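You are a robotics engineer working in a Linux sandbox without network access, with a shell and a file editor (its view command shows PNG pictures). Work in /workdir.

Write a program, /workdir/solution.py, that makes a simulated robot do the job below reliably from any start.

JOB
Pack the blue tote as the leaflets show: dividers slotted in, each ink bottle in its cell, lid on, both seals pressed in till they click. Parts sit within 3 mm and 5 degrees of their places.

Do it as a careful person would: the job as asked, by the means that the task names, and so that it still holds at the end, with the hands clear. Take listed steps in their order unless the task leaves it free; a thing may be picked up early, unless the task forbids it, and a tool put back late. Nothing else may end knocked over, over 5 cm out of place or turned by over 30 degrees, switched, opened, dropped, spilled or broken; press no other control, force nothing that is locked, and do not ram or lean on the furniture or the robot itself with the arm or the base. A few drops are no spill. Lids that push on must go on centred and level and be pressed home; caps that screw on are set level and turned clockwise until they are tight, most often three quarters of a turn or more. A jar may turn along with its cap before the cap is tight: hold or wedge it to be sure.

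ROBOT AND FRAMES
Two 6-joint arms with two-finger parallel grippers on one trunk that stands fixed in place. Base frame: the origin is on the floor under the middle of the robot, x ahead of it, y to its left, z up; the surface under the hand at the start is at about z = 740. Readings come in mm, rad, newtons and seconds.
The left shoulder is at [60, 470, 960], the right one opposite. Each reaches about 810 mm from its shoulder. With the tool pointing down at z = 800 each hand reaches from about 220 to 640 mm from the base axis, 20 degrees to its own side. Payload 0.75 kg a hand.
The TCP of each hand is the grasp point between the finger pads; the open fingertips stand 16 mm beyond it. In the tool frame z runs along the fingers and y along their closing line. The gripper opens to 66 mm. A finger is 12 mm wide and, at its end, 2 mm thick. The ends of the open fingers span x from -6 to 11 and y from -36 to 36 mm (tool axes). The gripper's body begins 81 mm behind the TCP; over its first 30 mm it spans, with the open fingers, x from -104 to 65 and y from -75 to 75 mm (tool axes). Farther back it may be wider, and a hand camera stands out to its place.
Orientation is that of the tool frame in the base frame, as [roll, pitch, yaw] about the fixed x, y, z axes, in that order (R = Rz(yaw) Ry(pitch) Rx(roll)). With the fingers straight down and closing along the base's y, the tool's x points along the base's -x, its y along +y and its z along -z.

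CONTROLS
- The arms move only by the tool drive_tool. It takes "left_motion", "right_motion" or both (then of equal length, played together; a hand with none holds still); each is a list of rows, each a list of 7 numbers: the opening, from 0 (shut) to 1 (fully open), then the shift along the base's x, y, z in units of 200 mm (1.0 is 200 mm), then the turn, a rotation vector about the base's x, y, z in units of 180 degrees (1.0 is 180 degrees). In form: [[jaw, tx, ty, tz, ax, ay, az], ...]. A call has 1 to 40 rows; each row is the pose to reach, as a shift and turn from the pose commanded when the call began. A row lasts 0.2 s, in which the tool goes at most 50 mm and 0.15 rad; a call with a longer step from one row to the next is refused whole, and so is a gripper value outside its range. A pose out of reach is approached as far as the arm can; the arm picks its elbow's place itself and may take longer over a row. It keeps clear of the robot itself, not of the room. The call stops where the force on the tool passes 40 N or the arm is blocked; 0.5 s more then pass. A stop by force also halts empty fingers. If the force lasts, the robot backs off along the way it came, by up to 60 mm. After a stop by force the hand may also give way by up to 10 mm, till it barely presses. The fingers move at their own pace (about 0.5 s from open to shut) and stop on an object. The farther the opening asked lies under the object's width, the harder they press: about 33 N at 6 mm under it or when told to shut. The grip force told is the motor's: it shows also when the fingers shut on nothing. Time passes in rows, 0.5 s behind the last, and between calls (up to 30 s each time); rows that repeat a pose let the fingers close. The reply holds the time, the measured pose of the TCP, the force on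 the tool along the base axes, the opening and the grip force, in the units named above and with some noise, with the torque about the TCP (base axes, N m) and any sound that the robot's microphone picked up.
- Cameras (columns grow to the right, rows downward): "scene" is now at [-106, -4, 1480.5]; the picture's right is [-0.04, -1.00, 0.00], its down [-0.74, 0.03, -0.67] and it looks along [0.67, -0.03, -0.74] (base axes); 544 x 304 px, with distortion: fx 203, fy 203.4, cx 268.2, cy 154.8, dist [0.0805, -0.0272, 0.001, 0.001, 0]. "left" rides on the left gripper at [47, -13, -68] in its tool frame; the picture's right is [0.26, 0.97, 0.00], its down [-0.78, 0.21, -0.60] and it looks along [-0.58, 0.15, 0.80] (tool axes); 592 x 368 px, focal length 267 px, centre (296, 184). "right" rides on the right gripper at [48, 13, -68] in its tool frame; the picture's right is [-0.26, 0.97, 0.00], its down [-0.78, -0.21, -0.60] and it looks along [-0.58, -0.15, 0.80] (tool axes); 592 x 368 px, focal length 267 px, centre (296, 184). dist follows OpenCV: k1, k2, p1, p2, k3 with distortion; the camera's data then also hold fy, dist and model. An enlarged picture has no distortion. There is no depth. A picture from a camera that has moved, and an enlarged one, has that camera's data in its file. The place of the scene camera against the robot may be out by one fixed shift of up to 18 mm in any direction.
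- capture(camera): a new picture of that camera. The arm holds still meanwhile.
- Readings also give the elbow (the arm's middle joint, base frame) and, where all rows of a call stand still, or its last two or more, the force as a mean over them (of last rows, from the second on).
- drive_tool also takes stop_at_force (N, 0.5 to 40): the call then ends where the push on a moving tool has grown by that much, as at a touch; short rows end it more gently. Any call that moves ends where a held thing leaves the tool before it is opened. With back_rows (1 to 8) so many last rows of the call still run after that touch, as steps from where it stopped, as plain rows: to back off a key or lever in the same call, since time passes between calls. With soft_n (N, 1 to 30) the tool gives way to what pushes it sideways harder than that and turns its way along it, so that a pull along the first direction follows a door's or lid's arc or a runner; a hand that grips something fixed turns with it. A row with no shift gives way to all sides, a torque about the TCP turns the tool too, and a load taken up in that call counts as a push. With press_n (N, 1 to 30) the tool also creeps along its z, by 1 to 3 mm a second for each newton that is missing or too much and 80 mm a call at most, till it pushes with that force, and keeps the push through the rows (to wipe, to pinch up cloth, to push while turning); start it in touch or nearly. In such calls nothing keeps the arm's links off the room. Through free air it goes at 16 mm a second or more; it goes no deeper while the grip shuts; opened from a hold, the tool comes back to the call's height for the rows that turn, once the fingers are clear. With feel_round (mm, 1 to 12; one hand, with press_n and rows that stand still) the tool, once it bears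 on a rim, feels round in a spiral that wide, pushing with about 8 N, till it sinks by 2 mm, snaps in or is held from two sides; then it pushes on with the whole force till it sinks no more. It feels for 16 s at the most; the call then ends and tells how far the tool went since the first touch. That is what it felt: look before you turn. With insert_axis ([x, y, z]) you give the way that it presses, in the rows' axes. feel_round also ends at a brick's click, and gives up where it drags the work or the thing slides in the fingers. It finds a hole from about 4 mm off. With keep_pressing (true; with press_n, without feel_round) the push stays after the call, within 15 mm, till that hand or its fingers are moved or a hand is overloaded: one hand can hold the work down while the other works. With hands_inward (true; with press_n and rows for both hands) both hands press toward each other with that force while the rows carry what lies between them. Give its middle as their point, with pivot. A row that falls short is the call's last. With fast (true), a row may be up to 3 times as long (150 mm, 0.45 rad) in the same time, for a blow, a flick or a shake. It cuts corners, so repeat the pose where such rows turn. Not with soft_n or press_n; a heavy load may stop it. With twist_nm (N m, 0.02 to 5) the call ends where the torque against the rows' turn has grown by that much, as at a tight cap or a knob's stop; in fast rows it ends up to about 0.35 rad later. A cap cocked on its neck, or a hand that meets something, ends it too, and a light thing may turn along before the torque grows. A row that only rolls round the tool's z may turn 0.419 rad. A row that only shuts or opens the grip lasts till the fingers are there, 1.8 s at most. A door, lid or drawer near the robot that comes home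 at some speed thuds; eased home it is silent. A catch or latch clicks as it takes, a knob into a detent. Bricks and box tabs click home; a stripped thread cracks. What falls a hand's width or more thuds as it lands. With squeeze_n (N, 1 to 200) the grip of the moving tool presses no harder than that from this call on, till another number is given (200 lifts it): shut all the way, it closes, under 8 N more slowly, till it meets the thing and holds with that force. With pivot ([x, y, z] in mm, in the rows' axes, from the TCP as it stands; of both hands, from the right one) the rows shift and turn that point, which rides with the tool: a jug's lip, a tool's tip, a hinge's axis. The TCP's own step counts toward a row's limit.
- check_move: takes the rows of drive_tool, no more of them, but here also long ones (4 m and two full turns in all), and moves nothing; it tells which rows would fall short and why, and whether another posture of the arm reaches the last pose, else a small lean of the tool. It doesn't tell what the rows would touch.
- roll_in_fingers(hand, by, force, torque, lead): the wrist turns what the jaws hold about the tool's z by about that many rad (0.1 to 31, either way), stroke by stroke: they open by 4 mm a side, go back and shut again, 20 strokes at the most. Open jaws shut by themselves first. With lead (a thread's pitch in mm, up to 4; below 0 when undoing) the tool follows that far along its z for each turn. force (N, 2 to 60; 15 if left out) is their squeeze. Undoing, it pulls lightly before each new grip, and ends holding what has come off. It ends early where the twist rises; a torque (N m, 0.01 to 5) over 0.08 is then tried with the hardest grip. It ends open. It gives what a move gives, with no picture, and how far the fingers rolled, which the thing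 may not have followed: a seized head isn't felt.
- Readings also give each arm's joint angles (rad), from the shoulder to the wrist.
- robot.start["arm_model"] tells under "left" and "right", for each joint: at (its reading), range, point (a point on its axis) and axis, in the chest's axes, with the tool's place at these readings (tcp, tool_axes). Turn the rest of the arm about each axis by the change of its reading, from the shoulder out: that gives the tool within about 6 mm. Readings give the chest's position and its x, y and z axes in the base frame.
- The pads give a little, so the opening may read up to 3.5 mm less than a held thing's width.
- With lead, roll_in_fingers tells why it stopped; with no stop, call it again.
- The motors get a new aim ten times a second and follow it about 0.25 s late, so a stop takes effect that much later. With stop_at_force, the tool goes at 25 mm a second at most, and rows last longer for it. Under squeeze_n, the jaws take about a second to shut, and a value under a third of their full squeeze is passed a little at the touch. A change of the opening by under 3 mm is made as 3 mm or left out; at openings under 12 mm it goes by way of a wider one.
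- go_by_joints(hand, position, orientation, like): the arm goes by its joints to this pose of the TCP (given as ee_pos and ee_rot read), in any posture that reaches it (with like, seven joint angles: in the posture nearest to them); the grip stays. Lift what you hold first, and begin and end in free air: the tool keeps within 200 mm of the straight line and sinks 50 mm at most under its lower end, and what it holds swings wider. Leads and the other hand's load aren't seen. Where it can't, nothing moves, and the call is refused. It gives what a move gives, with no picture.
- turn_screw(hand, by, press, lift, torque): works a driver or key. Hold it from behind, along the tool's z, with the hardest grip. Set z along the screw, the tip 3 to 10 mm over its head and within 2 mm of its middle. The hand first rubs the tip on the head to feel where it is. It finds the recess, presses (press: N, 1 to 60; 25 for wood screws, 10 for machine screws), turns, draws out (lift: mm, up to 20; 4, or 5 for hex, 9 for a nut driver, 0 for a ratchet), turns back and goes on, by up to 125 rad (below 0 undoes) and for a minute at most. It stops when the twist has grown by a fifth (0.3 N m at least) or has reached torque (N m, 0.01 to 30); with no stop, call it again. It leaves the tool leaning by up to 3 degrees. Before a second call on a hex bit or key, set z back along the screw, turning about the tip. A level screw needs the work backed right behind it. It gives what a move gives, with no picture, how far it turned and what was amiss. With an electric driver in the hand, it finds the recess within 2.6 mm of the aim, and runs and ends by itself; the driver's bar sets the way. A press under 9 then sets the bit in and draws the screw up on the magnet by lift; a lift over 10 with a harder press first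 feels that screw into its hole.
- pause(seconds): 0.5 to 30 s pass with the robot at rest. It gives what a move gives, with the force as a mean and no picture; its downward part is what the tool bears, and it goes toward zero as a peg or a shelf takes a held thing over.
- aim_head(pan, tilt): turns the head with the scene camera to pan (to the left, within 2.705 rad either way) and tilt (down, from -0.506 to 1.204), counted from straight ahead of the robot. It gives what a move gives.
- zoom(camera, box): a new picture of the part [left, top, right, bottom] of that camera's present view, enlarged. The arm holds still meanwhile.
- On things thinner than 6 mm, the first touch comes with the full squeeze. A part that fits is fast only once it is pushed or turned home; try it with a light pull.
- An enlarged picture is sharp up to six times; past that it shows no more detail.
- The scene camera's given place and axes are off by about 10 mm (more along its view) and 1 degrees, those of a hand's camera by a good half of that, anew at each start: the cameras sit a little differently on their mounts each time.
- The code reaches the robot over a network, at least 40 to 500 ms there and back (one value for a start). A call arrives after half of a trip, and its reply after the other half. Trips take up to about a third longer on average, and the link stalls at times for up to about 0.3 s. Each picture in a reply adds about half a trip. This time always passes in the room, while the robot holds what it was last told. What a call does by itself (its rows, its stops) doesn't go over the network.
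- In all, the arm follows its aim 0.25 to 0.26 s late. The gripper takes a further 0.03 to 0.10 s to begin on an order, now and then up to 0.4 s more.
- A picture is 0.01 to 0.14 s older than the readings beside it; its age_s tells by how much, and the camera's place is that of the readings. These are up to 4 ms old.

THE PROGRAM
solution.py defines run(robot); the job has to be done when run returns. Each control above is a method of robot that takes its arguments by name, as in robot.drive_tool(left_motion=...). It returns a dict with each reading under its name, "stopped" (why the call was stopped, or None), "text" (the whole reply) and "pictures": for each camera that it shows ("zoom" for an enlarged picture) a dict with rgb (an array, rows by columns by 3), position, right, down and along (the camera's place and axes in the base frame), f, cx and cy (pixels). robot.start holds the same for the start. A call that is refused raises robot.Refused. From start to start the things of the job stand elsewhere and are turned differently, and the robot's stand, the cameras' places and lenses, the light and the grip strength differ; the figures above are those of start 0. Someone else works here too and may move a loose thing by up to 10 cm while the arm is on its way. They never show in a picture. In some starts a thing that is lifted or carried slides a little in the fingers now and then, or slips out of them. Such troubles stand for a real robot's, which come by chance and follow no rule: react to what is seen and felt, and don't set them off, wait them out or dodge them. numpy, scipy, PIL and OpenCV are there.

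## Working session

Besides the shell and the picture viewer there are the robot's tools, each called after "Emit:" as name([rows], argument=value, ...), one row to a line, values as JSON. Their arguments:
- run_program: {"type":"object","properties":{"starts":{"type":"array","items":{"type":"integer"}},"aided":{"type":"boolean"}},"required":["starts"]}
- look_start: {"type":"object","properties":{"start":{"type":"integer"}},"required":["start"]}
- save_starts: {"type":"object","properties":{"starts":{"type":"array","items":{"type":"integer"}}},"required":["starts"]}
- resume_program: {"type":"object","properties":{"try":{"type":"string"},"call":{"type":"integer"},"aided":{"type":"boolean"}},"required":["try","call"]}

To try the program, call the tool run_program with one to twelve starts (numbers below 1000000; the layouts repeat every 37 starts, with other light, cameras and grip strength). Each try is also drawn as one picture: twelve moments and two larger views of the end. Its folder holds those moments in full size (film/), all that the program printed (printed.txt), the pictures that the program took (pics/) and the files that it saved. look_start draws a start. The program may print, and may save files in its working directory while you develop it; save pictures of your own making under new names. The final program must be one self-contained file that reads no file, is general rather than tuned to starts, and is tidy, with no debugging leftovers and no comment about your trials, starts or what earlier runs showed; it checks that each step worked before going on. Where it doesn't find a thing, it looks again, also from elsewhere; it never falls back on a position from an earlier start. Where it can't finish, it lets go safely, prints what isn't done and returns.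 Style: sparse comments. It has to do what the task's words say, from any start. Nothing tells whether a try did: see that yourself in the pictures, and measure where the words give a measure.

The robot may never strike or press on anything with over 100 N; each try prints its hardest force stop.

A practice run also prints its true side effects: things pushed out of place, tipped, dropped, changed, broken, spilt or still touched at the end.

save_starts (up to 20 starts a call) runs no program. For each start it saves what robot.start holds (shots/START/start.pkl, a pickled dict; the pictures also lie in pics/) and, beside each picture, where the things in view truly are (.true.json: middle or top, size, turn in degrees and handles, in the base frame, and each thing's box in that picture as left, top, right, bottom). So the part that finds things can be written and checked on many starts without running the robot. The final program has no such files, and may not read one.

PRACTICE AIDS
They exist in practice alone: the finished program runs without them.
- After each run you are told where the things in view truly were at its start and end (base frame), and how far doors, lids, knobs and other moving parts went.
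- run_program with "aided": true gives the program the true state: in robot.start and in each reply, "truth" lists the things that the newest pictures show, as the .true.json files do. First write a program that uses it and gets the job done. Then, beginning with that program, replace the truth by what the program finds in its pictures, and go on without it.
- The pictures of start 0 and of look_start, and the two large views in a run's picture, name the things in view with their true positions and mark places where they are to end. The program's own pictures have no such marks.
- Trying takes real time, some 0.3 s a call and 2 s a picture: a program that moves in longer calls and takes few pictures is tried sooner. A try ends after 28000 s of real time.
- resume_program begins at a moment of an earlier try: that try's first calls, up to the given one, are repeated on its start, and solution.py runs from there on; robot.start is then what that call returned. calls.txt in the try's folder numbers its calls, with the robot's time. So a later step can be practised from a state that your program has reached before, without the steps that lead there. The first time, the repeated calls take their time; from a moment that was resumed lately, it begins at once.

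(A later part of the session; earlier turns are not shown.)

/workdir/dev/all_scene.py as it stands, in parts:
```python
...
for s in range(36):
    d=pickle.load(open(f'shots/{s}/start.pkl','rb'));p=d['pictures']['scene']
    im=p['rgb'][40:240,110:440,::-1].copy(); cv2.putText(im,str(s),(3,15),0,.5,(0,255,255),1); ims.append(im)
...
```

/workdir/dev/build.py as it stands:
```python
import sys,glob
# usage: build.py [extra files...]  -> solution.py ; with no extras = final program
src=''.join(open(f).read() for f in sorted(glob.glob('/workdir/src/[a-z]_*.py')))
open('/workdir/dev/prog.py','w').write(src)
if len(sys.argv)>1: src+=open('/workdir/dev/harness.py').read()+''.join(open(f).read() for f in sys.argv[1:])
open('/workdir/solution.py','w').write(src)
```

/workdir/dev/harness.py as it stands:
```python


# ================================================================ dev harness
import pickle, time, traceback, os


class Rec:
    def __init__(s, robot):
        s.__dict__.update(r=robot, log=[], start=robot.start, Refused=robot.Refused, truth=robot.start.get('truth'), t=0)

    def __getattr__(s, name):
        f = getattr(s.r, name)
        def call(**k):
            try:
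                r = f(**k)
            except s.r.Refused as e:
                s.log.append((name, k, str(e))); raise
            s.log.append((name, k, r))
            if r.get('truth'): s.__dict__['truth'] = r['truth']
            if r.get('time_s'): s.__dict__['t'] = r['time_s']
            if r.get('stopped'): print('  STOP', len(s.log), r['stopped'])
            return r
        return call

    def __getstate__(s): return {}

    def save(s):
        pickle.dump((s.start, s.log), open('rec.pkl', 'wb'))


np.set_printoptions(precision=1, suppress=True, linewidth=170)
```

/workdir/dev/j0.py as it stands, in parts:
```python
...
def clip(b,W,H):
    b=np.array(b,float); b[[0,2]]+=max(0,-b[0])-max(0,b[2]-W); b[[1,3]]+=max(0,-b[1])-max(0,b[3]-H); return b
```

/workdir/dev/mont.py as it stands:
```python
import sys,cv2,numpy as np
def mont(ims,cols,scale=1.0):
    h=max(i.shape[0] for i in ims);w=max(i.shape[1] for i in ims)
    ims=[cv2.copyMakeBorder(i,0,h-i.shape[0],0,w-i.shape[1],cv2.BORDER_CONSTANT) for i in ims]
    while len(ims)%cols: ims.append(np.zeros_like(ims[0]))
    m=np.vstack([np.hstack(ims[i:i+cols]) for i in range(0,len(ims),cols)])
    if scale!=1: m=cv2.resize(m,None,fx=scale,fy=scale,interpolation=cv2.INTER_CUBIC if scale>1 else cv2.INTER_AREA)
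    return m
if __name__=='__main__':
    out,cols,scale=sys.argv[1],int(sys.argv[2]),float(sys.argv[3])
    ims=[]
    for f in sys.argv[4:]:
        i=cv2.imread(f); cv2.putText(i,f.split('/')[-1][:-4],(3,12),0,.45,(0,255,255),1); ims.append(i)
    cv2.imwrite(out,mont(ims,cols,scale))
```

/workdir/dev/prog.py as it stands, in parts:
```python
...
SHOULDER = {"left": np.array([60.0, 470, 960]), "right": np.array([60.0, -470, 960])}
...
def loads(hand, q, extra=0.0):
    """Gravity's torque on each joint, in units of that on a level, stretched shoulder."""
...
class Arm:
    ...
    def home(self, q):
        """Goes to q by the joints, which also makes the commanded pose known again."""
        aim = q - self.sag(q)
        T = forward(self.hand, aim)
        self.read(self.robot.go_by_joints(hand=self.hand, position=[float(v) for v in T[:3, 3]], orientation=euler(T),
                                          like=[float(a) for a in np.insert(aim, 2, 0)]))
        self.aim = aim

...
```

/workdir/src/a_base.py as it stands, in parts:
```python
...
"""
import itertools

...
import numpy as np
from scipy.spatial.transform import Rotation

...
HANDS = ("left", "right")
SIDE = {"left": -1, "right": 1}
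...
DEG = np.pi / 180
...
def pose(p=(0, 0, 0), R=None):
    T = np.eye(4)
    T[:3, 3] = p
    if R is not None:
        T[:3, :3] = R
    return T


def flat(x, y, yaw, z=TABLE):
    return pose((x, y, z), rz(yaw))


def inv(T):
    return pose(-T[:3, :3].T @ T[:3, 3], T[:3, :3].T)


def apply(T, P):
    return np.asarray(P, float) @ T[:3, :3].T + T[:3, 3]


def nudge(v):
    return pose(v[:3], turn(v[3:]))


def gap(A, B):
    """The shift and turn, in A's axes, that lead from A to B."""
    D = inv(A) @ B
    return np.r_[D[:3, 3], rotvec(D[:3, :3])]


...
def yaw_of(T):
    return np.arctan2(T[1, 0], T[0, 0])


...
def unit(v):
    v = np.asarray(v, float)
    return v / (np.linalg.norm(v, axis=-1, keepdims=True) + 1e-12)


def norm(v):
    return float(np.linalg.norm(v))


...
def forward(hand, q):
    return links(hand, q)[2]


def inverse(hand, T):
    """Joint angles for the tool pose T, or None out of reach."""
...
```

View /workdir/dev/m.png

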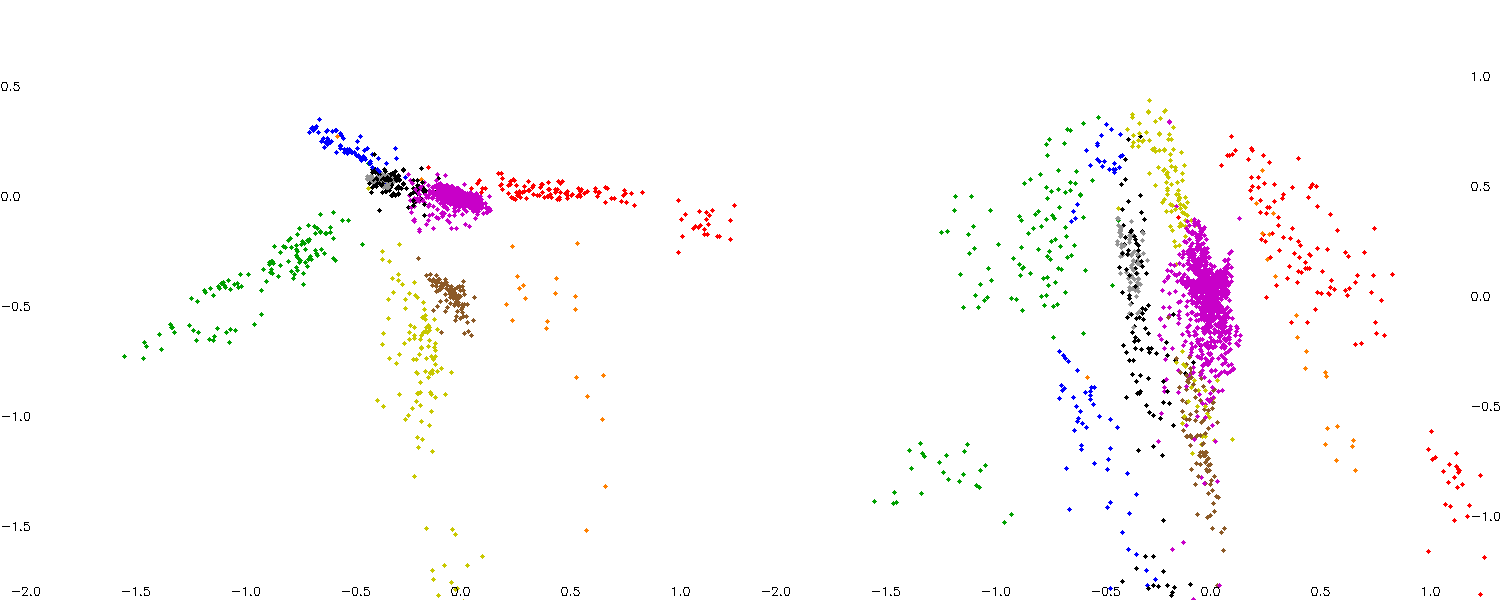

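```bash
cd /workdir; sed -i 's/^from scipy.spatial.transform import Rotation/from scipy.spatial import ConvexHull\nfrom scipy.spatial.transform import Rotation/' src/a_base.py
cat > src/c_shapes.py <<'E'


# ---------------------------------------------------------------- shapes

class Solid:
    """A convex body."""

    def __init__(self, corners):
        self.corners = np.array(corners, float)
        self.hull = ConvexHull(self.corners)
        self.planes = np.unique(self.hull.equations.round(5), axis=0)
        self.middle = (self.corners.min(0) + self.corners.max(0)) / 2
        self.radius = np.linalg.norm(self.corners - self.middle, axis=1).max()

    def distance(self, P):
        return (P @ self.planes[:, :3].T + self.planes[:, 3]).max(-1)

    def hides(self, eye, P, grow):
        a, b = (Q @ self.planes[:, :3].T + self.planes[:, 3] - grow for Q in (eye, P))
        t = a / np.where(a == b, 1e-9, a - b)
        enter, leave = np.where(a > 0, t, 0).max(1), np.where(b > 0, t, 1).min(1)
        return (enter < leave) & ~((a > 0) & (b > 0)).any(1)

    def skin(self, step):
        """Points on the surface, about step apart."""
        P = []
        for tri in self.corners[self.hull.simplices]:
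            n = int(np.ptp(tri, axis=0).max() / step * 2) + 1
            P.append(np.array([(i, j, n - i - j) for i in range(n + 1) for j in range(n + 1 - i)]) @ tri / n)
        P = np.vstack([self.corners] + P)
        return np.vstack([self.corners, P[np.unique(np.round(P / step), axis=0, return_index=True)[1]]])


def block(xs, ys, zs):
    return Solid(list(itertools.product(xs, ys, zs)))


def lathe(profile):
    return Solid([(r * np.cos(a), r * np.sin(a), z) for r, z in profile for a in np.arange(16) * np.pi / 8])


def stroke(a, b, outward, step=5.0):
    """Edge samples: point, direction, and the way that leads off the face."""
    a, b = np.array(a, float), np.array(b, float)
    n = max(2, round(norm(b - a) / step))
    return np.array([np.r_[a + (b - a) * (i + 0.5) / n, unit(b - a), outward] for i in range(n)])


def frame(hx, hy, z, way=1, step=5.0):
    return np.vstack([stroke((-hx, s * hy, z), (hx, s * hy, z), s * way * Y, step) for s in (1, -1)]
                     + [stroke((s * hx, -hy, z), (s * hx, hy, z), s * way * X, step) for s in (1, -1)])


def ring(r, z, x=0.0, way=1, n=24):
    a = np.arange(n) * 2 * np.pi / n
    c, s, o = np.cos(a), np.sin(a), np.zeros(n)
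    return np.c_[x + r * c, r * s, o + z, -s, c, o, way * c, way * s, o]


def outline(profile, eye, step):
    """The silhouette of a turned body as seen from eye."""
    rows, far, bearing = [np.zeros((0, 9))], np.hypot(eye[0], eye[1]), np.arctan2(eye[1], eye[0])
    for (r0, z0), (r1, z1) in zip(profile, profile[1:]):
        slope = (r1 - r0) / (z1 - z0)
        cos = (r0 + slope * (eye[2] - z0)) / far
        if abs(cos) < 1:
            for a in bearing + np.arccos(cos) * np.array([1, -1]):
                out = np.array([np.cos(a), np.sin(a), 0])
                rows.append(stroke(r0 * out + z0 * Z, r1 * out + z1 * Z, unit(out - slope * Z), step))
    return np.vstack(rows)


class Shape:
    def __init__(self, name, colour, solids, edges, profiles=(), step=3.0):
        self.name, self.colour, self.solids, self.profiles, self.step = name, colour, solids, profiles, step
        self.lines = np.vstack(edges)
        self.corners = np.vstack([s.corners for s in solids])
        self.middle = (self.corners.min(0) + self.corners.max(0)) / 2
        self.radius = np.linalg.norm(self.corners - self.middle, axis=1).max()

    def edges(self, eye):
        return np.vstack([self.lines] + [outline(p, eye, self.step) for p in self.profiles])

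    def hides(self, eye, P, grow):
        hit = np.zeros(len(P), bool)
        rays = unit(P - eye)
        for s in self.solids:
            near = ~hit & (np.linalg.norm(np.cross(rays, s.middle - eye), axis=1) < s.radius + 2 * abs(grow))
            if near.any():
                hit[near] = s.hides(eye, P[near], grow)
        return hit


RIM, FLOOR, HOLE = 86.0, 4.0, 148.0
SIGNS = list(itertools.product((1, -1), repeat=2))

TOTE = Shape("tote", "blue",
             [block((-132, 132), (-68, 68), (0, FLOOR))]
             + [block((-134, 134), (64 * s, 70 * s), (0, RIM)) for s in (1, -1)]
             + [block((128 * s, 134 * s), (-70, 70), (0, RIM)) for s in (1, -1)]
             + [block((134 * s, 162 * s), (-40, 40), (RIM - 8, RIM)) for s in (1, -1)],
             [frame(128, 64, RIM, -1)]
             + [stroke((-134, 70 * s, RIM), (134, 70 * s, RIM), s * Y) for s in (1, -1)]
             + [stroke((162 * s, -40, RIM), (162 * s, 40, RIM), s * X) for s in (1, -1)]
             + [stroke((136 * s, 40 * t, RIM), (162 * s, 40 * t, RIM), t * Y) for s, t in SIGNS]
             + [stroke((134 * s, 42 * t, RIM), (134 * s, 70 * t, RIM), s * X) for s, t in SIGNS])

FINGER = [(-2.5, 0, 15.5), (8.5, 0, 15.5), (-2.5, 2.3, 15.5), (8.5, 2.3, 15.5), (13.6, 0, -12), (13.6, 14, -12),
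          (-14.5, 0, -20), (-14.5, 14, -20)]
KNUCKLE = [(13.6, 0, -12), (13.6, 14, -12), (-14.5, 0, -20), (-14.5, 14, -20), (30, 5, -40), (30, 30, -40),
           (-28, 0, -60), (-28, 30, -60), (28, 0, -81), (28, 30, -81), (-28, 0, -81), (-28, 30, -81)]


@functools.lru_cache(None)
def gripper(hand, opening):
    lens, solids, edges = 13 * SIDE[hand], [], []
    for s in (1, -1):
        place = lambda p: (p[0], s * (opening / 2 + p[1]), p[2])
        solids += [Solid([place(p) for p in part]) for part in (FINGER, KNUCKLE)]
        edges += [stroke(place((8.44, 2.33, 14)), place((13.63, 13.93, -12)), s * Y, 1.5),
                  stroke(place((-1, 0, 15.5)), place((7, 0, 15.5)), Z, 1.0),
                  stroke(place((-2.49, 0.14, 13)), place((-14.46, 3.49, -20)), -s * Y, 1.5)]
    solids += [block((-30, 30), (-75, 75), (-111, -81)), block((-104, -30), (-24, 24), (-135, -81)),
               block((-35, 35), (-35, 35), (-200, -111)), block((30, 68), (lens - 14, lens + 14), (-100, -70))]
    return Shape("gripper", None, solids, edges)
E
sed -i 's/^import itertools/import functools\nimport itertools/' src/a_base.py
cat > src/d_see.py <<'E'


# ---------------------------------------------------------------- pictures

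# Each colour is a stretch in (log red/green, log blue/green), with its width.
HUES = {"table": ((0.24, -0.05), (0.40, -0.12), 0.10), "red": ((0.62, -0.05), (1.7, -0.2), 0.16),
        "orange": ((0.6, -0.42), (1.0, -1.6), 0.19), "card": ((0.18, -0.40), (0.33, -0.68), 0.15),
        "yellow": ((0.05, -0.5), (0.3, -2.0), 0.17), "green": ((-0.35, -0.22), (-1.3, -0.8), 0.19),
        "blue": ((-0.15, 0.09), (-0.5, 0.32), 0.13), "grey": ((0.0, 0.0), (-0.10, 0.02), 0.09),
        "black": ((0.04, 0.0), (-0.06, 0.03), 0.11)}
TABLE_HUE = np.array([0.30, -0.08])


def chroma(rgb):
    level = np.log(np.asarray(rgb, np.float32) + 6)
    return level[..., ::2] - level[..., 1:2]


def likeness(hue, colour):
    a, b, width = (np.array(v, np.float32) for v in HUES[colour])
    t = np.clip((hue - a) @ (b - a) / ((b - a) @ (b - a)), 0, 1)
    return 1 / (1 + ((((hue - a - t[..., None] * (b - a)) / width) ** 2).sum(-1)) ** 2)


def lookup(image, uv):
    at = (uv - 0.5).astype(np.float32)
    return cv2.remap(image, at[..., 0], at[..., 1], cv2.INTER_LINEAR, borderMode=cv2.BORDER_REPLICATE)


def camera_of(picture):
    u, _, v = np.linalg.svd(np.c_[picture["right"], picture["down"], picture["along"]])
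    return pose(picture["position"], u @ v)


class View:
    """A picture, its camera's pose, and the bodies that stood in the room at the time."""

    def __init__(self, picture, camera, q=None):
        self.rgb = np.asarray(picture["rgb"], np.float32)
        self.f, self.centre = picture["f"], np.array([picture["cx"], picture["cy"]])
        self.size = np.array(self.rgb.shape[1::-1])
        self.camera, self.q, self.pose = camera, q, camera_of(picture)
        self.bodies, self.cast, self.maps = [], np.zeros(2, np.float32), {}

    def project(self, P):
        C = (np.asarray(P, float) - self.pose[:3, 3]) @ self.pose[:3, :3]
        return self.centre + self.f * C[..., :2] / np.maximum(C[..., 2:], 5)

    def inside(self, uv, margin=2):
        return ((uv > margin) & (uv < self.size - margin)).all(-1)

    def covered(self, P, but=None, grow=1.0):
        hit = np.zeros(len(P), bool)
        for owner, shape, T in self.bodies:
            if owner is not but:
                hit |= shape.hides(apply(inv(T), self.pose[:3, 3]), apply(inv(T), P), grow)
        return hit

    def member(self, colour):
        if colour not in self.maps:
            self.maps[colour] = likeness(chroma(cv2.GaussianBlur(self.rgb, (0, 0), 0.7)) - self.cast, colour)
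        return self.maps[colour]

    def steps(self, uv, normal, reach, colour, keep=4):
        """The strongest colour steps along each normal: their places and how much they look like the part's edge."""
        s = np.arange(-reach - 2, reach + 2.1, 0.5)
        rays, side = uv[:, None] + s[:, None] * normal[:, None], normal[:, None, ::-1] * [1, -1]
        rgb = sum(lookup(self.rgb, rays + k * side) for k in (-1.5, 0, 1.5)) / 3
        g = np.linalg.norm(rgb[:, 2:] - rgb[:, :-2], axis=2)
        a, b, c = g[:, 2:-4], g[:, 3:-3], g[:, 4:-2]
        weight = np.where((b >= a) & (b > c), b * b / (b * b + 60), 0)
        if colour:
            own, light = lookup(self.member(colour), rays), rgb.sum(2)
            darker = np.where(light[:, 7:-1] < light[:, 1:-7], 0.9, 0.4)
            weight = weight * (0.1 + 0.9 * own[:, 1:-7]) * np.maximum(1 - own[:, 7:-1], darker)
        place = s[4:-4] + np.clip(0.25 * (a - c) / np.minimum(a - 2 * b + c, -1e-6), -0.25, 0.25)
        best = np.argsort(-(weight + 1e-4 * b * (weight > 0)), 1)[:, :keep]
        return np.take_along_axis(place, best, 1), np.take_along_axis(weight, best, 1)


class Fit:
    """The pose of a shape that best explains the edges in some views, given a prior pose and its covariance."""

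    def __init__(self, shape, prior, doubt, views, but=None):
        self.shape, self.views, self.but = shape, views, but
        w, V = np.linalg.eigh(doubt)
        self.root = V * np.sqrt(np.maximum(w, 1e-12))
        self.pose, self.count, self.share, self.info = prior, 0, 0.0, np.zeros((6, 6))
        self.matched = [0] * len(views)
        rng = np.random.default_rng(0)
        for reach, blur, draws in ((1, 0.3, 2500), (0.5, 0.15, 1500), (0.15, 0.06, 0), (0.05, 0, 0), (0, 0, 0)):
            rows = [r for r in (self.sample(k, reach) for k in range(len(views))) if r]
            if not rows:
                self.count, self.share = 0, 0.0
                return
            J, place, weight, spread, source = (np.concatenate(c) for c in zip(*rows))
            A, width = J @ self.root, np.maximum(0.6, blur * spread)
            trust = np.minimum(1, 25 / np.bincount(source))[source]
            back = np.linalg.solve(self.root, gap(self.pose, prior))
            starts = [np.zeros(6)]
            if draws:
                tries, some = rng.normal(size=(draws, 6)) * 1.15 * reach, slice(None, None, len(A) // 100 + 1)
                miss = ((place[some] - (tries @ A[some].T)[..., None]) / width[some, None]).astype(np.float32)
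                starts += list(tries[np.argsort(-(weight[some] / (1 + miss * miss) ** 2).max(2).sum(1))[:10]])
            _, z, pull = max((self.climb(z, A, place, weight, width, trust, back) for z in starts), key=lambda r: r[0])
            self.pose = self.pose @ nudge(self.root @ z)
        good = pull > 0.45
        self.count, self.share = int(good.sum()), float(good.mean())
        self.matched = [int(good[source == k].sum()) for k in range(len(views))]
        self.info = (J.T * good * trust) @ J / 0.5 ** 2
        self.doubt = self.root @ np.linalg.inv(self.root.T @ self.info @ self.root + np.eye(6)) @ self.root.T

    def visible(self, view):
        eye = apply(inv(self.pose), view.pose[:3, 3])
        E = self.shape.edges(eye)
        P = apply(self.pose, E[:, :3])
        seen = view.inside(view.project(P))
        if self.shape.colour:
            seen &= ~self.shape.hides(eye, E[:, :3], -0.4) & ~view.covered(P, self.but)
        return E[seen]

    def sample(self, k, reach):
        view = self.views[k]
        E = self.visible(view)
        if len(E) < 4:
            return None
        at = lambda P, T=self.pose: view.project(apply(T, P))
        uv = at(E[:, :3])
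        normal = unit(at(E[:, :3] + 0.1 * E[:, 3:6]) - uv)[:, ::-1] * [1, -1]
        normal *= np.where(((at(E[:, :3] + 0.1 * E[:, 6:]) - uv) * normal).sum(1) < 0, -1, 1)[:, None]
        J = np.array([((at(E[:, :3], self.pose @ nudge(1e-4 * e)) - uv) * normal).sum(1) / 1e-4 for e in np.eye(6)]).T
        spread = np.minimum(np.linalg.norm(J @ self.root, axis=1), 20)
        span = int(3 + 2.7 * reach * np.percentile(spread, 90))
        return (J, *view.steps(uv, normal, span, self.shape.colour), spread, np.full(len(E), k))

    @staticmethod
    def climb(z, A, place, weight, width, trust, back):
        for i in range(10):
            sigma = np.maximum(0.6, width * max(0.45, 0.85 ** i))
            like = weight * np.exp(-0.5 * ((place - (A @ z)[:, None]) / sigma[:, None]) ** 2)
            share = like / (like.sum(1, keepdims=True) + 0.15)
            scale = trust / sigma ** 2
            z = np.linalg.solve((A.T * share.sum(1) * scale) @ A + np.eye(6), A.T @ ((share * place).sum(1) * scale) + back)
        return like.max(1) @ trust - 0.15 * norm(z - back) ** 2, z, share.max(1)


def spread(x, y, z, about_x, about_y, about_z):
    """A covariance from standard deviations in mm and degrees."""
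    return np.diag([x, y, z, about_x * DEG, about_y * DEG, about_z * DEG]) ** 2


def moved(doubt, T):
    """The covariance of a frame that rides at T on the frame with the given one."""
    J = np.array([gap(T, nudge(1e-5 * e) @ T) / 1e-5 for e in np.eye(6)]).T
    return J @ doubt @ J.T


# ---------------------------------------------------------------- calibration

class Rig:
    """Joint offsets, camera mounts and the scene camera's error, solved from views of the tote and the fingers."""

    SLOT = {"left": np.arange(12), "right": np.arange(12, 24), "scene": np.arange(24, 30), "tote": np.arange(30, 33)}
    PRIOR = np.array(([1.2 * DEG, 0.5 * DEG, 0.6 * DEG, 2 * DEG, 2 * DEG, 3 * DEG] + [4, 4, 7] + [0.7 * DEG] * 3) * 2
                     + [11, 11, 14] + [0.8 * DEG] * 3 + [40, 40, 5 * DEG])

    def __init__(self, start):
        self.mount = {}
        for hand in HANDS:
            tool = pose(start[hand + "_ee_pos"], Rotation.from_euler("xyz", start[hand + "_ee_rot"]).as_matrix())
            self.mount[hand] = inv(tool) @ camera_of(start["pictures"][hand])
        self.x, self.doubt, self.seen = np.zeros(33), np.diag(self.PRIOR ** 2), []
        self.head = self.anchor = np.eye(4)

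    def offset(self, hand):
        return self.x[self.SLOT[hand][:6]]

    def lens(self, hand, x=None):
        return self.mount[hand] @ nudge((self.x if x is None else x)[self.SLOT[hand][6:]])

    def camera(self, name, q, x=None):
        x = self.x if x is None else x
        if name == "scene":
            return self.head @ nudge(x[24:30])
        return forward(name, q + x[self.SLOT[name][:6]]) @ self.lens(name, x)

    def tote(self, x=None):
        return self.anchor @ flat(*(self.x if x is None else x)[30:], 0)

    def predict(self, name, q, fingers, x):
        return inv(self.lens(name, x)) if fingers else inv(self.camera(name, q, x)) @ self.tote(x)

    def slopes(self, name, q, fingers):
        T, J = self.predict(name, q, fingers, self.x), np.zeros((6, 33))
        for i in np.r_[self.SLOT[name], self.SLOT["tote"]]:
            J[:, i] = gap(T, self.predict(name, q, fingers, self.x + 1e-5 * (np.arange(33) == i))) / 1e-5
        return T, J

    def learn(self, view, shape):
        """Fits the tote or the view's own fingers and takes the result in."""
        key = view.camera, view.q, shape is not TOTE
        T, J = self.slopes(*key)
        fit = Fit(shape, view.pose @ T, 1.5 * J @ self.doubt @ J.T + spread(1, 1, 1, 0.3, 0.3, 0.3), [view], but="tote")
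        if fit.share < 0.6 or fit.count < 40:
            return False
        T = inv(view.pose) @ fit.pose
        jitter = spread(0.03, 0.03, 0.03, 0.02, 0.02, 0.02)
        if view.camera in HANDS and shape is TOTE:
            jitter += J[:, self.SLOT[view.camera][:6]] @ J[:, self.SLOT[view.camera][:6]].T * 6e-4 ** 2
        self.seen.append((key, T, np.linalg.solve(np.eye(6) + fit.info @ jitter, fit.info)))
        self.solve()
        return True

    def solve(self):
        for i in range(2):
            H, g = np.diag(self.PRIOR ** -2), -self.x / self.PRIOR ** 2
            for k, (key, T, info) in enumerate(self.seen):
                now, J = self.slopes(*key)
                miss = gap(now, T)
                w = 1.0 if i == 0 and k == len(self.seen) - 1 else 1 / (1 + miss @ info @ miss / 40)
                H, g = H + w * J.T @ info @ J, g + w * J.T @ info @ miss
            self.doubt = np.linalg.inv(H)
            self.x = self.x + self.doubt @ g
E
cat > dev/draw.py <<'E'
import sys; sys.path.insert(0,'/workdir/dev')
from prog import *
from mont import mont
import pickle,glob
np.set_printoptions(precision=2,suppress=True,linewidth=180)
def draw(view,items,scale=2,crop=None,title='',wire=(),gain=1):
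    """items: (shape,pose) or Fit"""
    im=cv2.resize(np.clip(view.rgb[:,:,::-1]*gain,0,255).astype(np.uint8),None,fx=scale,fy=scale,interpolation=cv2.INTER_CUBIC); allp=[]
    for it in items:
        if not isinstance(it,Fit):
            f=Fit.__new__(Fit); f.shape,f.pose=it[:2]; f.but=it[2] if len(it)>2 else None; it=f
        E=it.visible(view)
        if len(E)==0: continue
        uv=view.project(apply(it.pose,E[:,:3]))*scale; allp.append(uv)
        for p in uv: cv2.circle(im,(int((p[0]-.5)*16),int((p[1]-.5)*16)),14,(0,255,0) if it.shape.colour!='green' else (255,0,255),-1,cv2.LINE_AA,4)
    for sh,T in wire:
        for s in sh.solids:
            uv=view.project(apply(T,s.corners))*scale; allp.append(uv)
            cv2.polylines(im,[cv2.convexHull(np.clip(uv,-5000,5000).astype(np.int32))],True,(0,255,255),1,cv2.LINE_AA)
    if crop is not None and allp:
        c=np.vstack(allp); c=(c.min(0)+c.max(0))/2; w,h=crop; x=int(np.clip(c[0]-w/2,0,max(0,im.shape[1]-w))); y=int(np.clip(c[1]-h/2,0,max(0,im.shape[0]-h))); im=im[y:y+h,x:x+w].copy()
    cv2.putText(im,title,(3,12),0,.45,(0,255,255),1); return im
def show(ims,cols,scale=1): cv2.imwrite('/workdir/dev/m.png',mont(ims,cols,scale))
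E
python dev/build.py; cat > dev/t.py <<'E'
from draw import *
import time
for s in (1,3,6):
    L=pickle.load(open(f'runs/008_start{s}/log.pkl','rb')); st=pickle.load(open(f'shots/{s}/start.pkl','rb'))
    rig=Rig(st); t=[t for t in L[1]['truth'] if t['name']=='blue tote'][0]; rig.anchor=flat(t['centre'][0]+12,t['centre'][1]-10,t['yaw']*DEG+.03); rig.head=camera_of(L[1]); t0=time.time(); ok=''
    for p in L[1:]:
        if p['tag'] not in('scene','tote','fing'): continue
        c=p['cam']; q=None if c=='scene' else inverse(c,camera_of(p)@inv(rig.mount[c]))
        v=View(p,c,q); v.pose=rig.camera(c,q)
        if c!='scene':
            v.bodies=[(c,Shape('f',None,gripper(c,66).solids[:4],[np.zeros((1,9))]),v.pose@inv(rig.lens(c)))]
        ok+=p['tag'][0]+str(int(rig.learn(v,gripper(c,round(p['read'][c+'_gripper_width'])) if p['tag']=='fing' else TOTE)))+' '
    print(ok,time.time()-t0); u=np.array(([57.3]*6+[1]*3+[57.3]*3)*2+[1]*3+[57.3]*3+[1,1,57.3])
    for k in('left','right','scene'): print(k,(rig.x*u)[rig.SLOT[k]],(np.sqrt(np.diag(rig.doubt))*u)[rig.SLOT[k]])
    print(rig.tote()[:2,3],yaw_of(rig.tote())/DEG,t['centre'],t['yaw'])
    print(np.array([(lambda m:m@i@m)(gap(rig.predict(*k,rig.x),T)) for k,T,i in rig.seen]).round(0))
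    pickle.dump(rig,open(f'dev/rig{s}.pkl','wb'))
E
python dev/t.py
```

```text
s1 s1 s0 s0 t1 t1 t1 t1 t1 t1 t1 t1 t1 t1 t1 t1 t1 t1 t1 t1 f1 f1 f1 f1 t1 t1 t1 t1 t1 t1 t1 t1 t1 t1 t1 t1 t1 t1 t1 t1 f1 f1 f1 f0  5.637468576431274
left [-1.03 -0.15  0.01  2.19  0.   -0.79  2.13 -4.05 13.06  0.31 -0.05 -0.54] [0.04 0.07 0.1  0.04 0.05 0.1  0.1  0.06 0.1  0.03 0.06 0.05]
right [ 0.58 -0.1   0.14 -0.97 -1.45  4.05 -2.85  2.35  2.65 -1.01  0.13  0.12] [0.04 0.07 0.11 0.04 0.04 0.1  0.1  0.07 0.12 0.03 0.06 0.05]
scene [ 9.96 -1.37 11.09 -0.33 -0.01 -0.23] [1.79 1.72 0.5  0.11 0.11 0.06]
[543.17 -49.08] -89.55786112931646 [540.0, -50.0, 783.0] -90.0
[  2.   0.   4.   3.   3.   2.   1.   8.   3.   6.   5.   3.   3.   4.   2.   8.   5.   4.   2.   0.   0. 581.   3.   1.   3.   2.   0.   1.   0.   6.   1.   2.   2.   5.   1.
   2.   0.   2.   1.   0.   1.]
s0 s1 s0 s0 t1 t1 t1 t1 t1 t1 t1 t1 t1 t1 t1 t1 t1 t1 t1 t1 f1 f1 f1 f0 t1 t1 t1 t1 t1 t1 t1 t1 t1 t1 t1 t1 t1 t1 t1 t1 f1 f1 f1 f0  5.219615697860718
left [ 0.62  0.39 -0.72 -0.32 -0.26 -0.66  0.12  3.28 10.87 -0.32 -0.1  -0.55] [0.05 0.07 0.1  0.03 0.04 0.1  0.09 0.07 0.1  0.04 0.06 0.04]
right [-0.81 -0.05  0.23  1.37  0.37  0.62  4.29  0.34  7.33  0.46  0.17 -0.24] [0.04 0.07 0.11 0.04 0.05 0.1  0.1  0.07 0.12 0.04 0.06 0.05]
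scene [-19.13  -6.75   2.52  -0.43   0.33   0.99] [4.42 6.74 8.38 0.48 0.32 0.1 ]
[483.51  58.29] -93.48879618524269 [483.0, 61.0, 783.0] -93.0
[ 1.  2.  5.  2. 17.  1.  5.  1.  2. 21.  2.  1.  3.  6.  3.  1.  3.  1.  1.  2.  1.  2.  2.  3.  0.  0.  2.  1.  1.  1.  0.  2.  1.  0.  1.  1.  0.  0.  1.]
s1 s1 s0 s0 t1 t1 t1 t1 t1 t1 t1 t1 t1 t1 t1 t1 t1 t1 t1 t1 f1 f1 f1 f0 t1 t1 t1 t1 t1 t1 t1 t1 t1 t1 t1 t1 t1 t1 t1 t1 f1 f1 f1 f0  4.943034648895264
left [-0.02  0.3  -0.41 -1.07  1.78 -3.45 -1.4  -0.23 -7.6   0.44  0.62 -0.14] [0.04 0.07 0.1  0.03 0.04 0.11 0.13 0.08 0.14 0.03 0.07 0.07]
right [-0.03 -0.08  0.06  1.76 -1.18  4.16  2.45 -2.93 10.88 -0.21  0.63 -0.16] [0.04 0.08 0.12 0.04 0.05 0.11 0.11 0.06 0.11 0.03 0.06 0.05]
scene [ 5.92  1.15 34.15 -0.4  -0.48 -0.4 ] [2.05 1.99 0.53 0.14 0.13 0.06]
[527.99  -4.97] 91.79954980012452 [528.0, -9.0, 783.0] 91.0
[ 6.  1.  2.  1.  1.  2.  2. 24. 15.  3.  2.  3.  1.  5.  1.  5.  2.  2.  2.  1.  2.  2.  1.  1.  2.  1.  2.  0.  2.  1.  3.  1.  2.  1.  3.  1.  1.  0.  0.  0.]
```

```bash
cd /workdir; cat > dev/t.py <<'E'
from draw import *
from scipy.optimize import least_squares
import prog
for s in (1,3,6):
    rig=pickle.load(open(f'dev/rig{s}.pkl','rb')); seen=[o for o in rig.seen if (lambda m:m@o[2]@m)(gap(rig.predict(*o[0],rig.x),o[1]))<100]
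    Ls=[np.linalg.cholesky(i+1e-9*np.eye(6)).T for k,T,i in seen]
    for mode,sig in (('none',[1e-6]*9),('base',[4,4,4]+[1e-6]*6),('base+tilt',[4,4,4,.01,.01]+[1e-6]*4),('flex',[1e-6]*5+[.03,.03,.1,.1])):
        def res(y):
            x=y[:33]; r=[x/rig.PRIOR/1.5,y[33:]/np.array(sig*2)]
            for ((n,q,f),T,i),L in zip(seen,Ls):
                if n=='scene' or f: P=rig.predict(n,q,f,x)
                else:
                    b=y[33:42] if n=='left' else y[42:]; S=pose(SHOULDER[n]); ld=loads(n,q)
                    P=inv(S@nudge(np.r_[b[:5],0])@inv(S)@rig.camera(n,q+np.r_[0,b[5:],0]*ld,x))@rig.tote(x)
                r.append(L@gap(P,T))
            return np.concatenate(r)
        o=least_squares(res,np.r_[rig.x,np.zeros(18)],x_scale=np.r_[rig.PRIOR,sig*2],max_nfev=6)
        print(s,mode,round(2*o.cost,1),rig.tote(o.x[:33])[:2,3],(o.x[33:]*np.array([1,1,1,57,57,1e3,1e3,1e3,1e3]*2)).round(1))
    st=pickle.load(open(f'shots/{s}/start.pkl','rb')); print([(k,v) for k,v in st.items() if 'chest' in k])
E
python dev/t.py
```

```text
1 none 107.2 [543.15 -49.06] [ 0.  0. -0. -0.  0. -0.  0. -0.  0. -0. -0.  0. -0.  0.  0. -0.  0. -0.]
1 base 92.7 [542.02 -49.15] [ 0.5  1.5 -1.  -0.   0.  -0.   0.  -0.   0.  -0.7 -1.   2.2 -0.   0.   0.  -0.   0.  -0. ]
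1 base+tilt 79.9 [542.45 -49.43] [ 0.5  0.9 -1.  -0.2  0.  -0.   0.   0.   0.  -0.7 -0.4  2.4 -0.3  0.4  0.  -0.  -0.  -0. ]
1 flex 99.2 [542.84 -49.5 ] [  0.    0.   -0.   -0.    0.   -0.7   4.9  -4.1  -1.4  -0.   -0.    0.   -0.    0.    1.8  12.5  35.6 -58.8]
[('chest position', [0.0, 0.0, 960.0]), ('chest axes', [[1.0, 0.0, 0.0], [0.0, 1.0, 0.0], [0.0, 0.0, 1.0]])]
3 none 106.1 [483.5   58.15] [-0. -0. -0.  0.  0. -0. -0.  0. -0.  0.  0.  0. -0. -0.  0.  0. -0.  0.]
3 base 94.8 [483.45  59.1 ] [-1.4 -0.5 -0.4  0.   0.  -0.  -0.   0.  -0.   1.1 -0.7  2.6 -0.  -0.  -0.   0.  -0.   0. ]
3 base+tilt 76.4 [482.49  59.15] [-1.4  0.1 -0.2  0.3  0.1 -0.  -0.   0.  -0.   1.1 -1.3  2.2 -0.1 -0.3 -0.   0.  -0.   0. ]
3 flex 101.2 [483.31  58.33] [ -0.   -0.    0.    0.   -0.    0.1   6.1  33.8 -19.9   0.    0.    0.   -0.   -0.    0.6  16.6  -9.2  -1.7]
[('chest position', [-0.2, -0.0, 960.1]), ('chest axes', [[1.0, 0.0, 0.0], [0.0, 1.0, 0.0], [0.0, 0.0, 1.0]])]
6 none 114.3 [528.03  -4.98] [ 0. -0. -0.  0. -0. -0. -0.  0. -0. -0.  0.  0. -0. -0. -0.  0. -0. -0.]
6 base 106.8 [527.78  -4.91] [ 0.1  0.2 -1.6  0.  -0.  -0.  -0.   0.  -0.  -0.7  0.1  1.6 -0.  -0.  -0.   0.  -0.  -0. ]
6 base+tilt 101.1 [527.02  -4.74] [ 0.1  0.9 -1.5  0.1 -0.  -0.  -0.   0.  -0.  -0.7 -0.6  2.2 -0.1 -0.2 -0.   0.  -0.   0. ]
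6 flex 109.6 [528.16  -4.69] [  0.    0.   -0.    0.   -0.   -1.2  -3.5  18.2 -10.9  -0.   -0.    0.   -0.   -0.   -2.5   9.5 -17.7 -37. ]
[('chest position', [0.0, 0.1, 960.0]), ('chest axes', [[1.0, 0.0004, 0.0], [-0.0004, 1.0, 0.0], [0.0, 0.0, 1.0]])]
```

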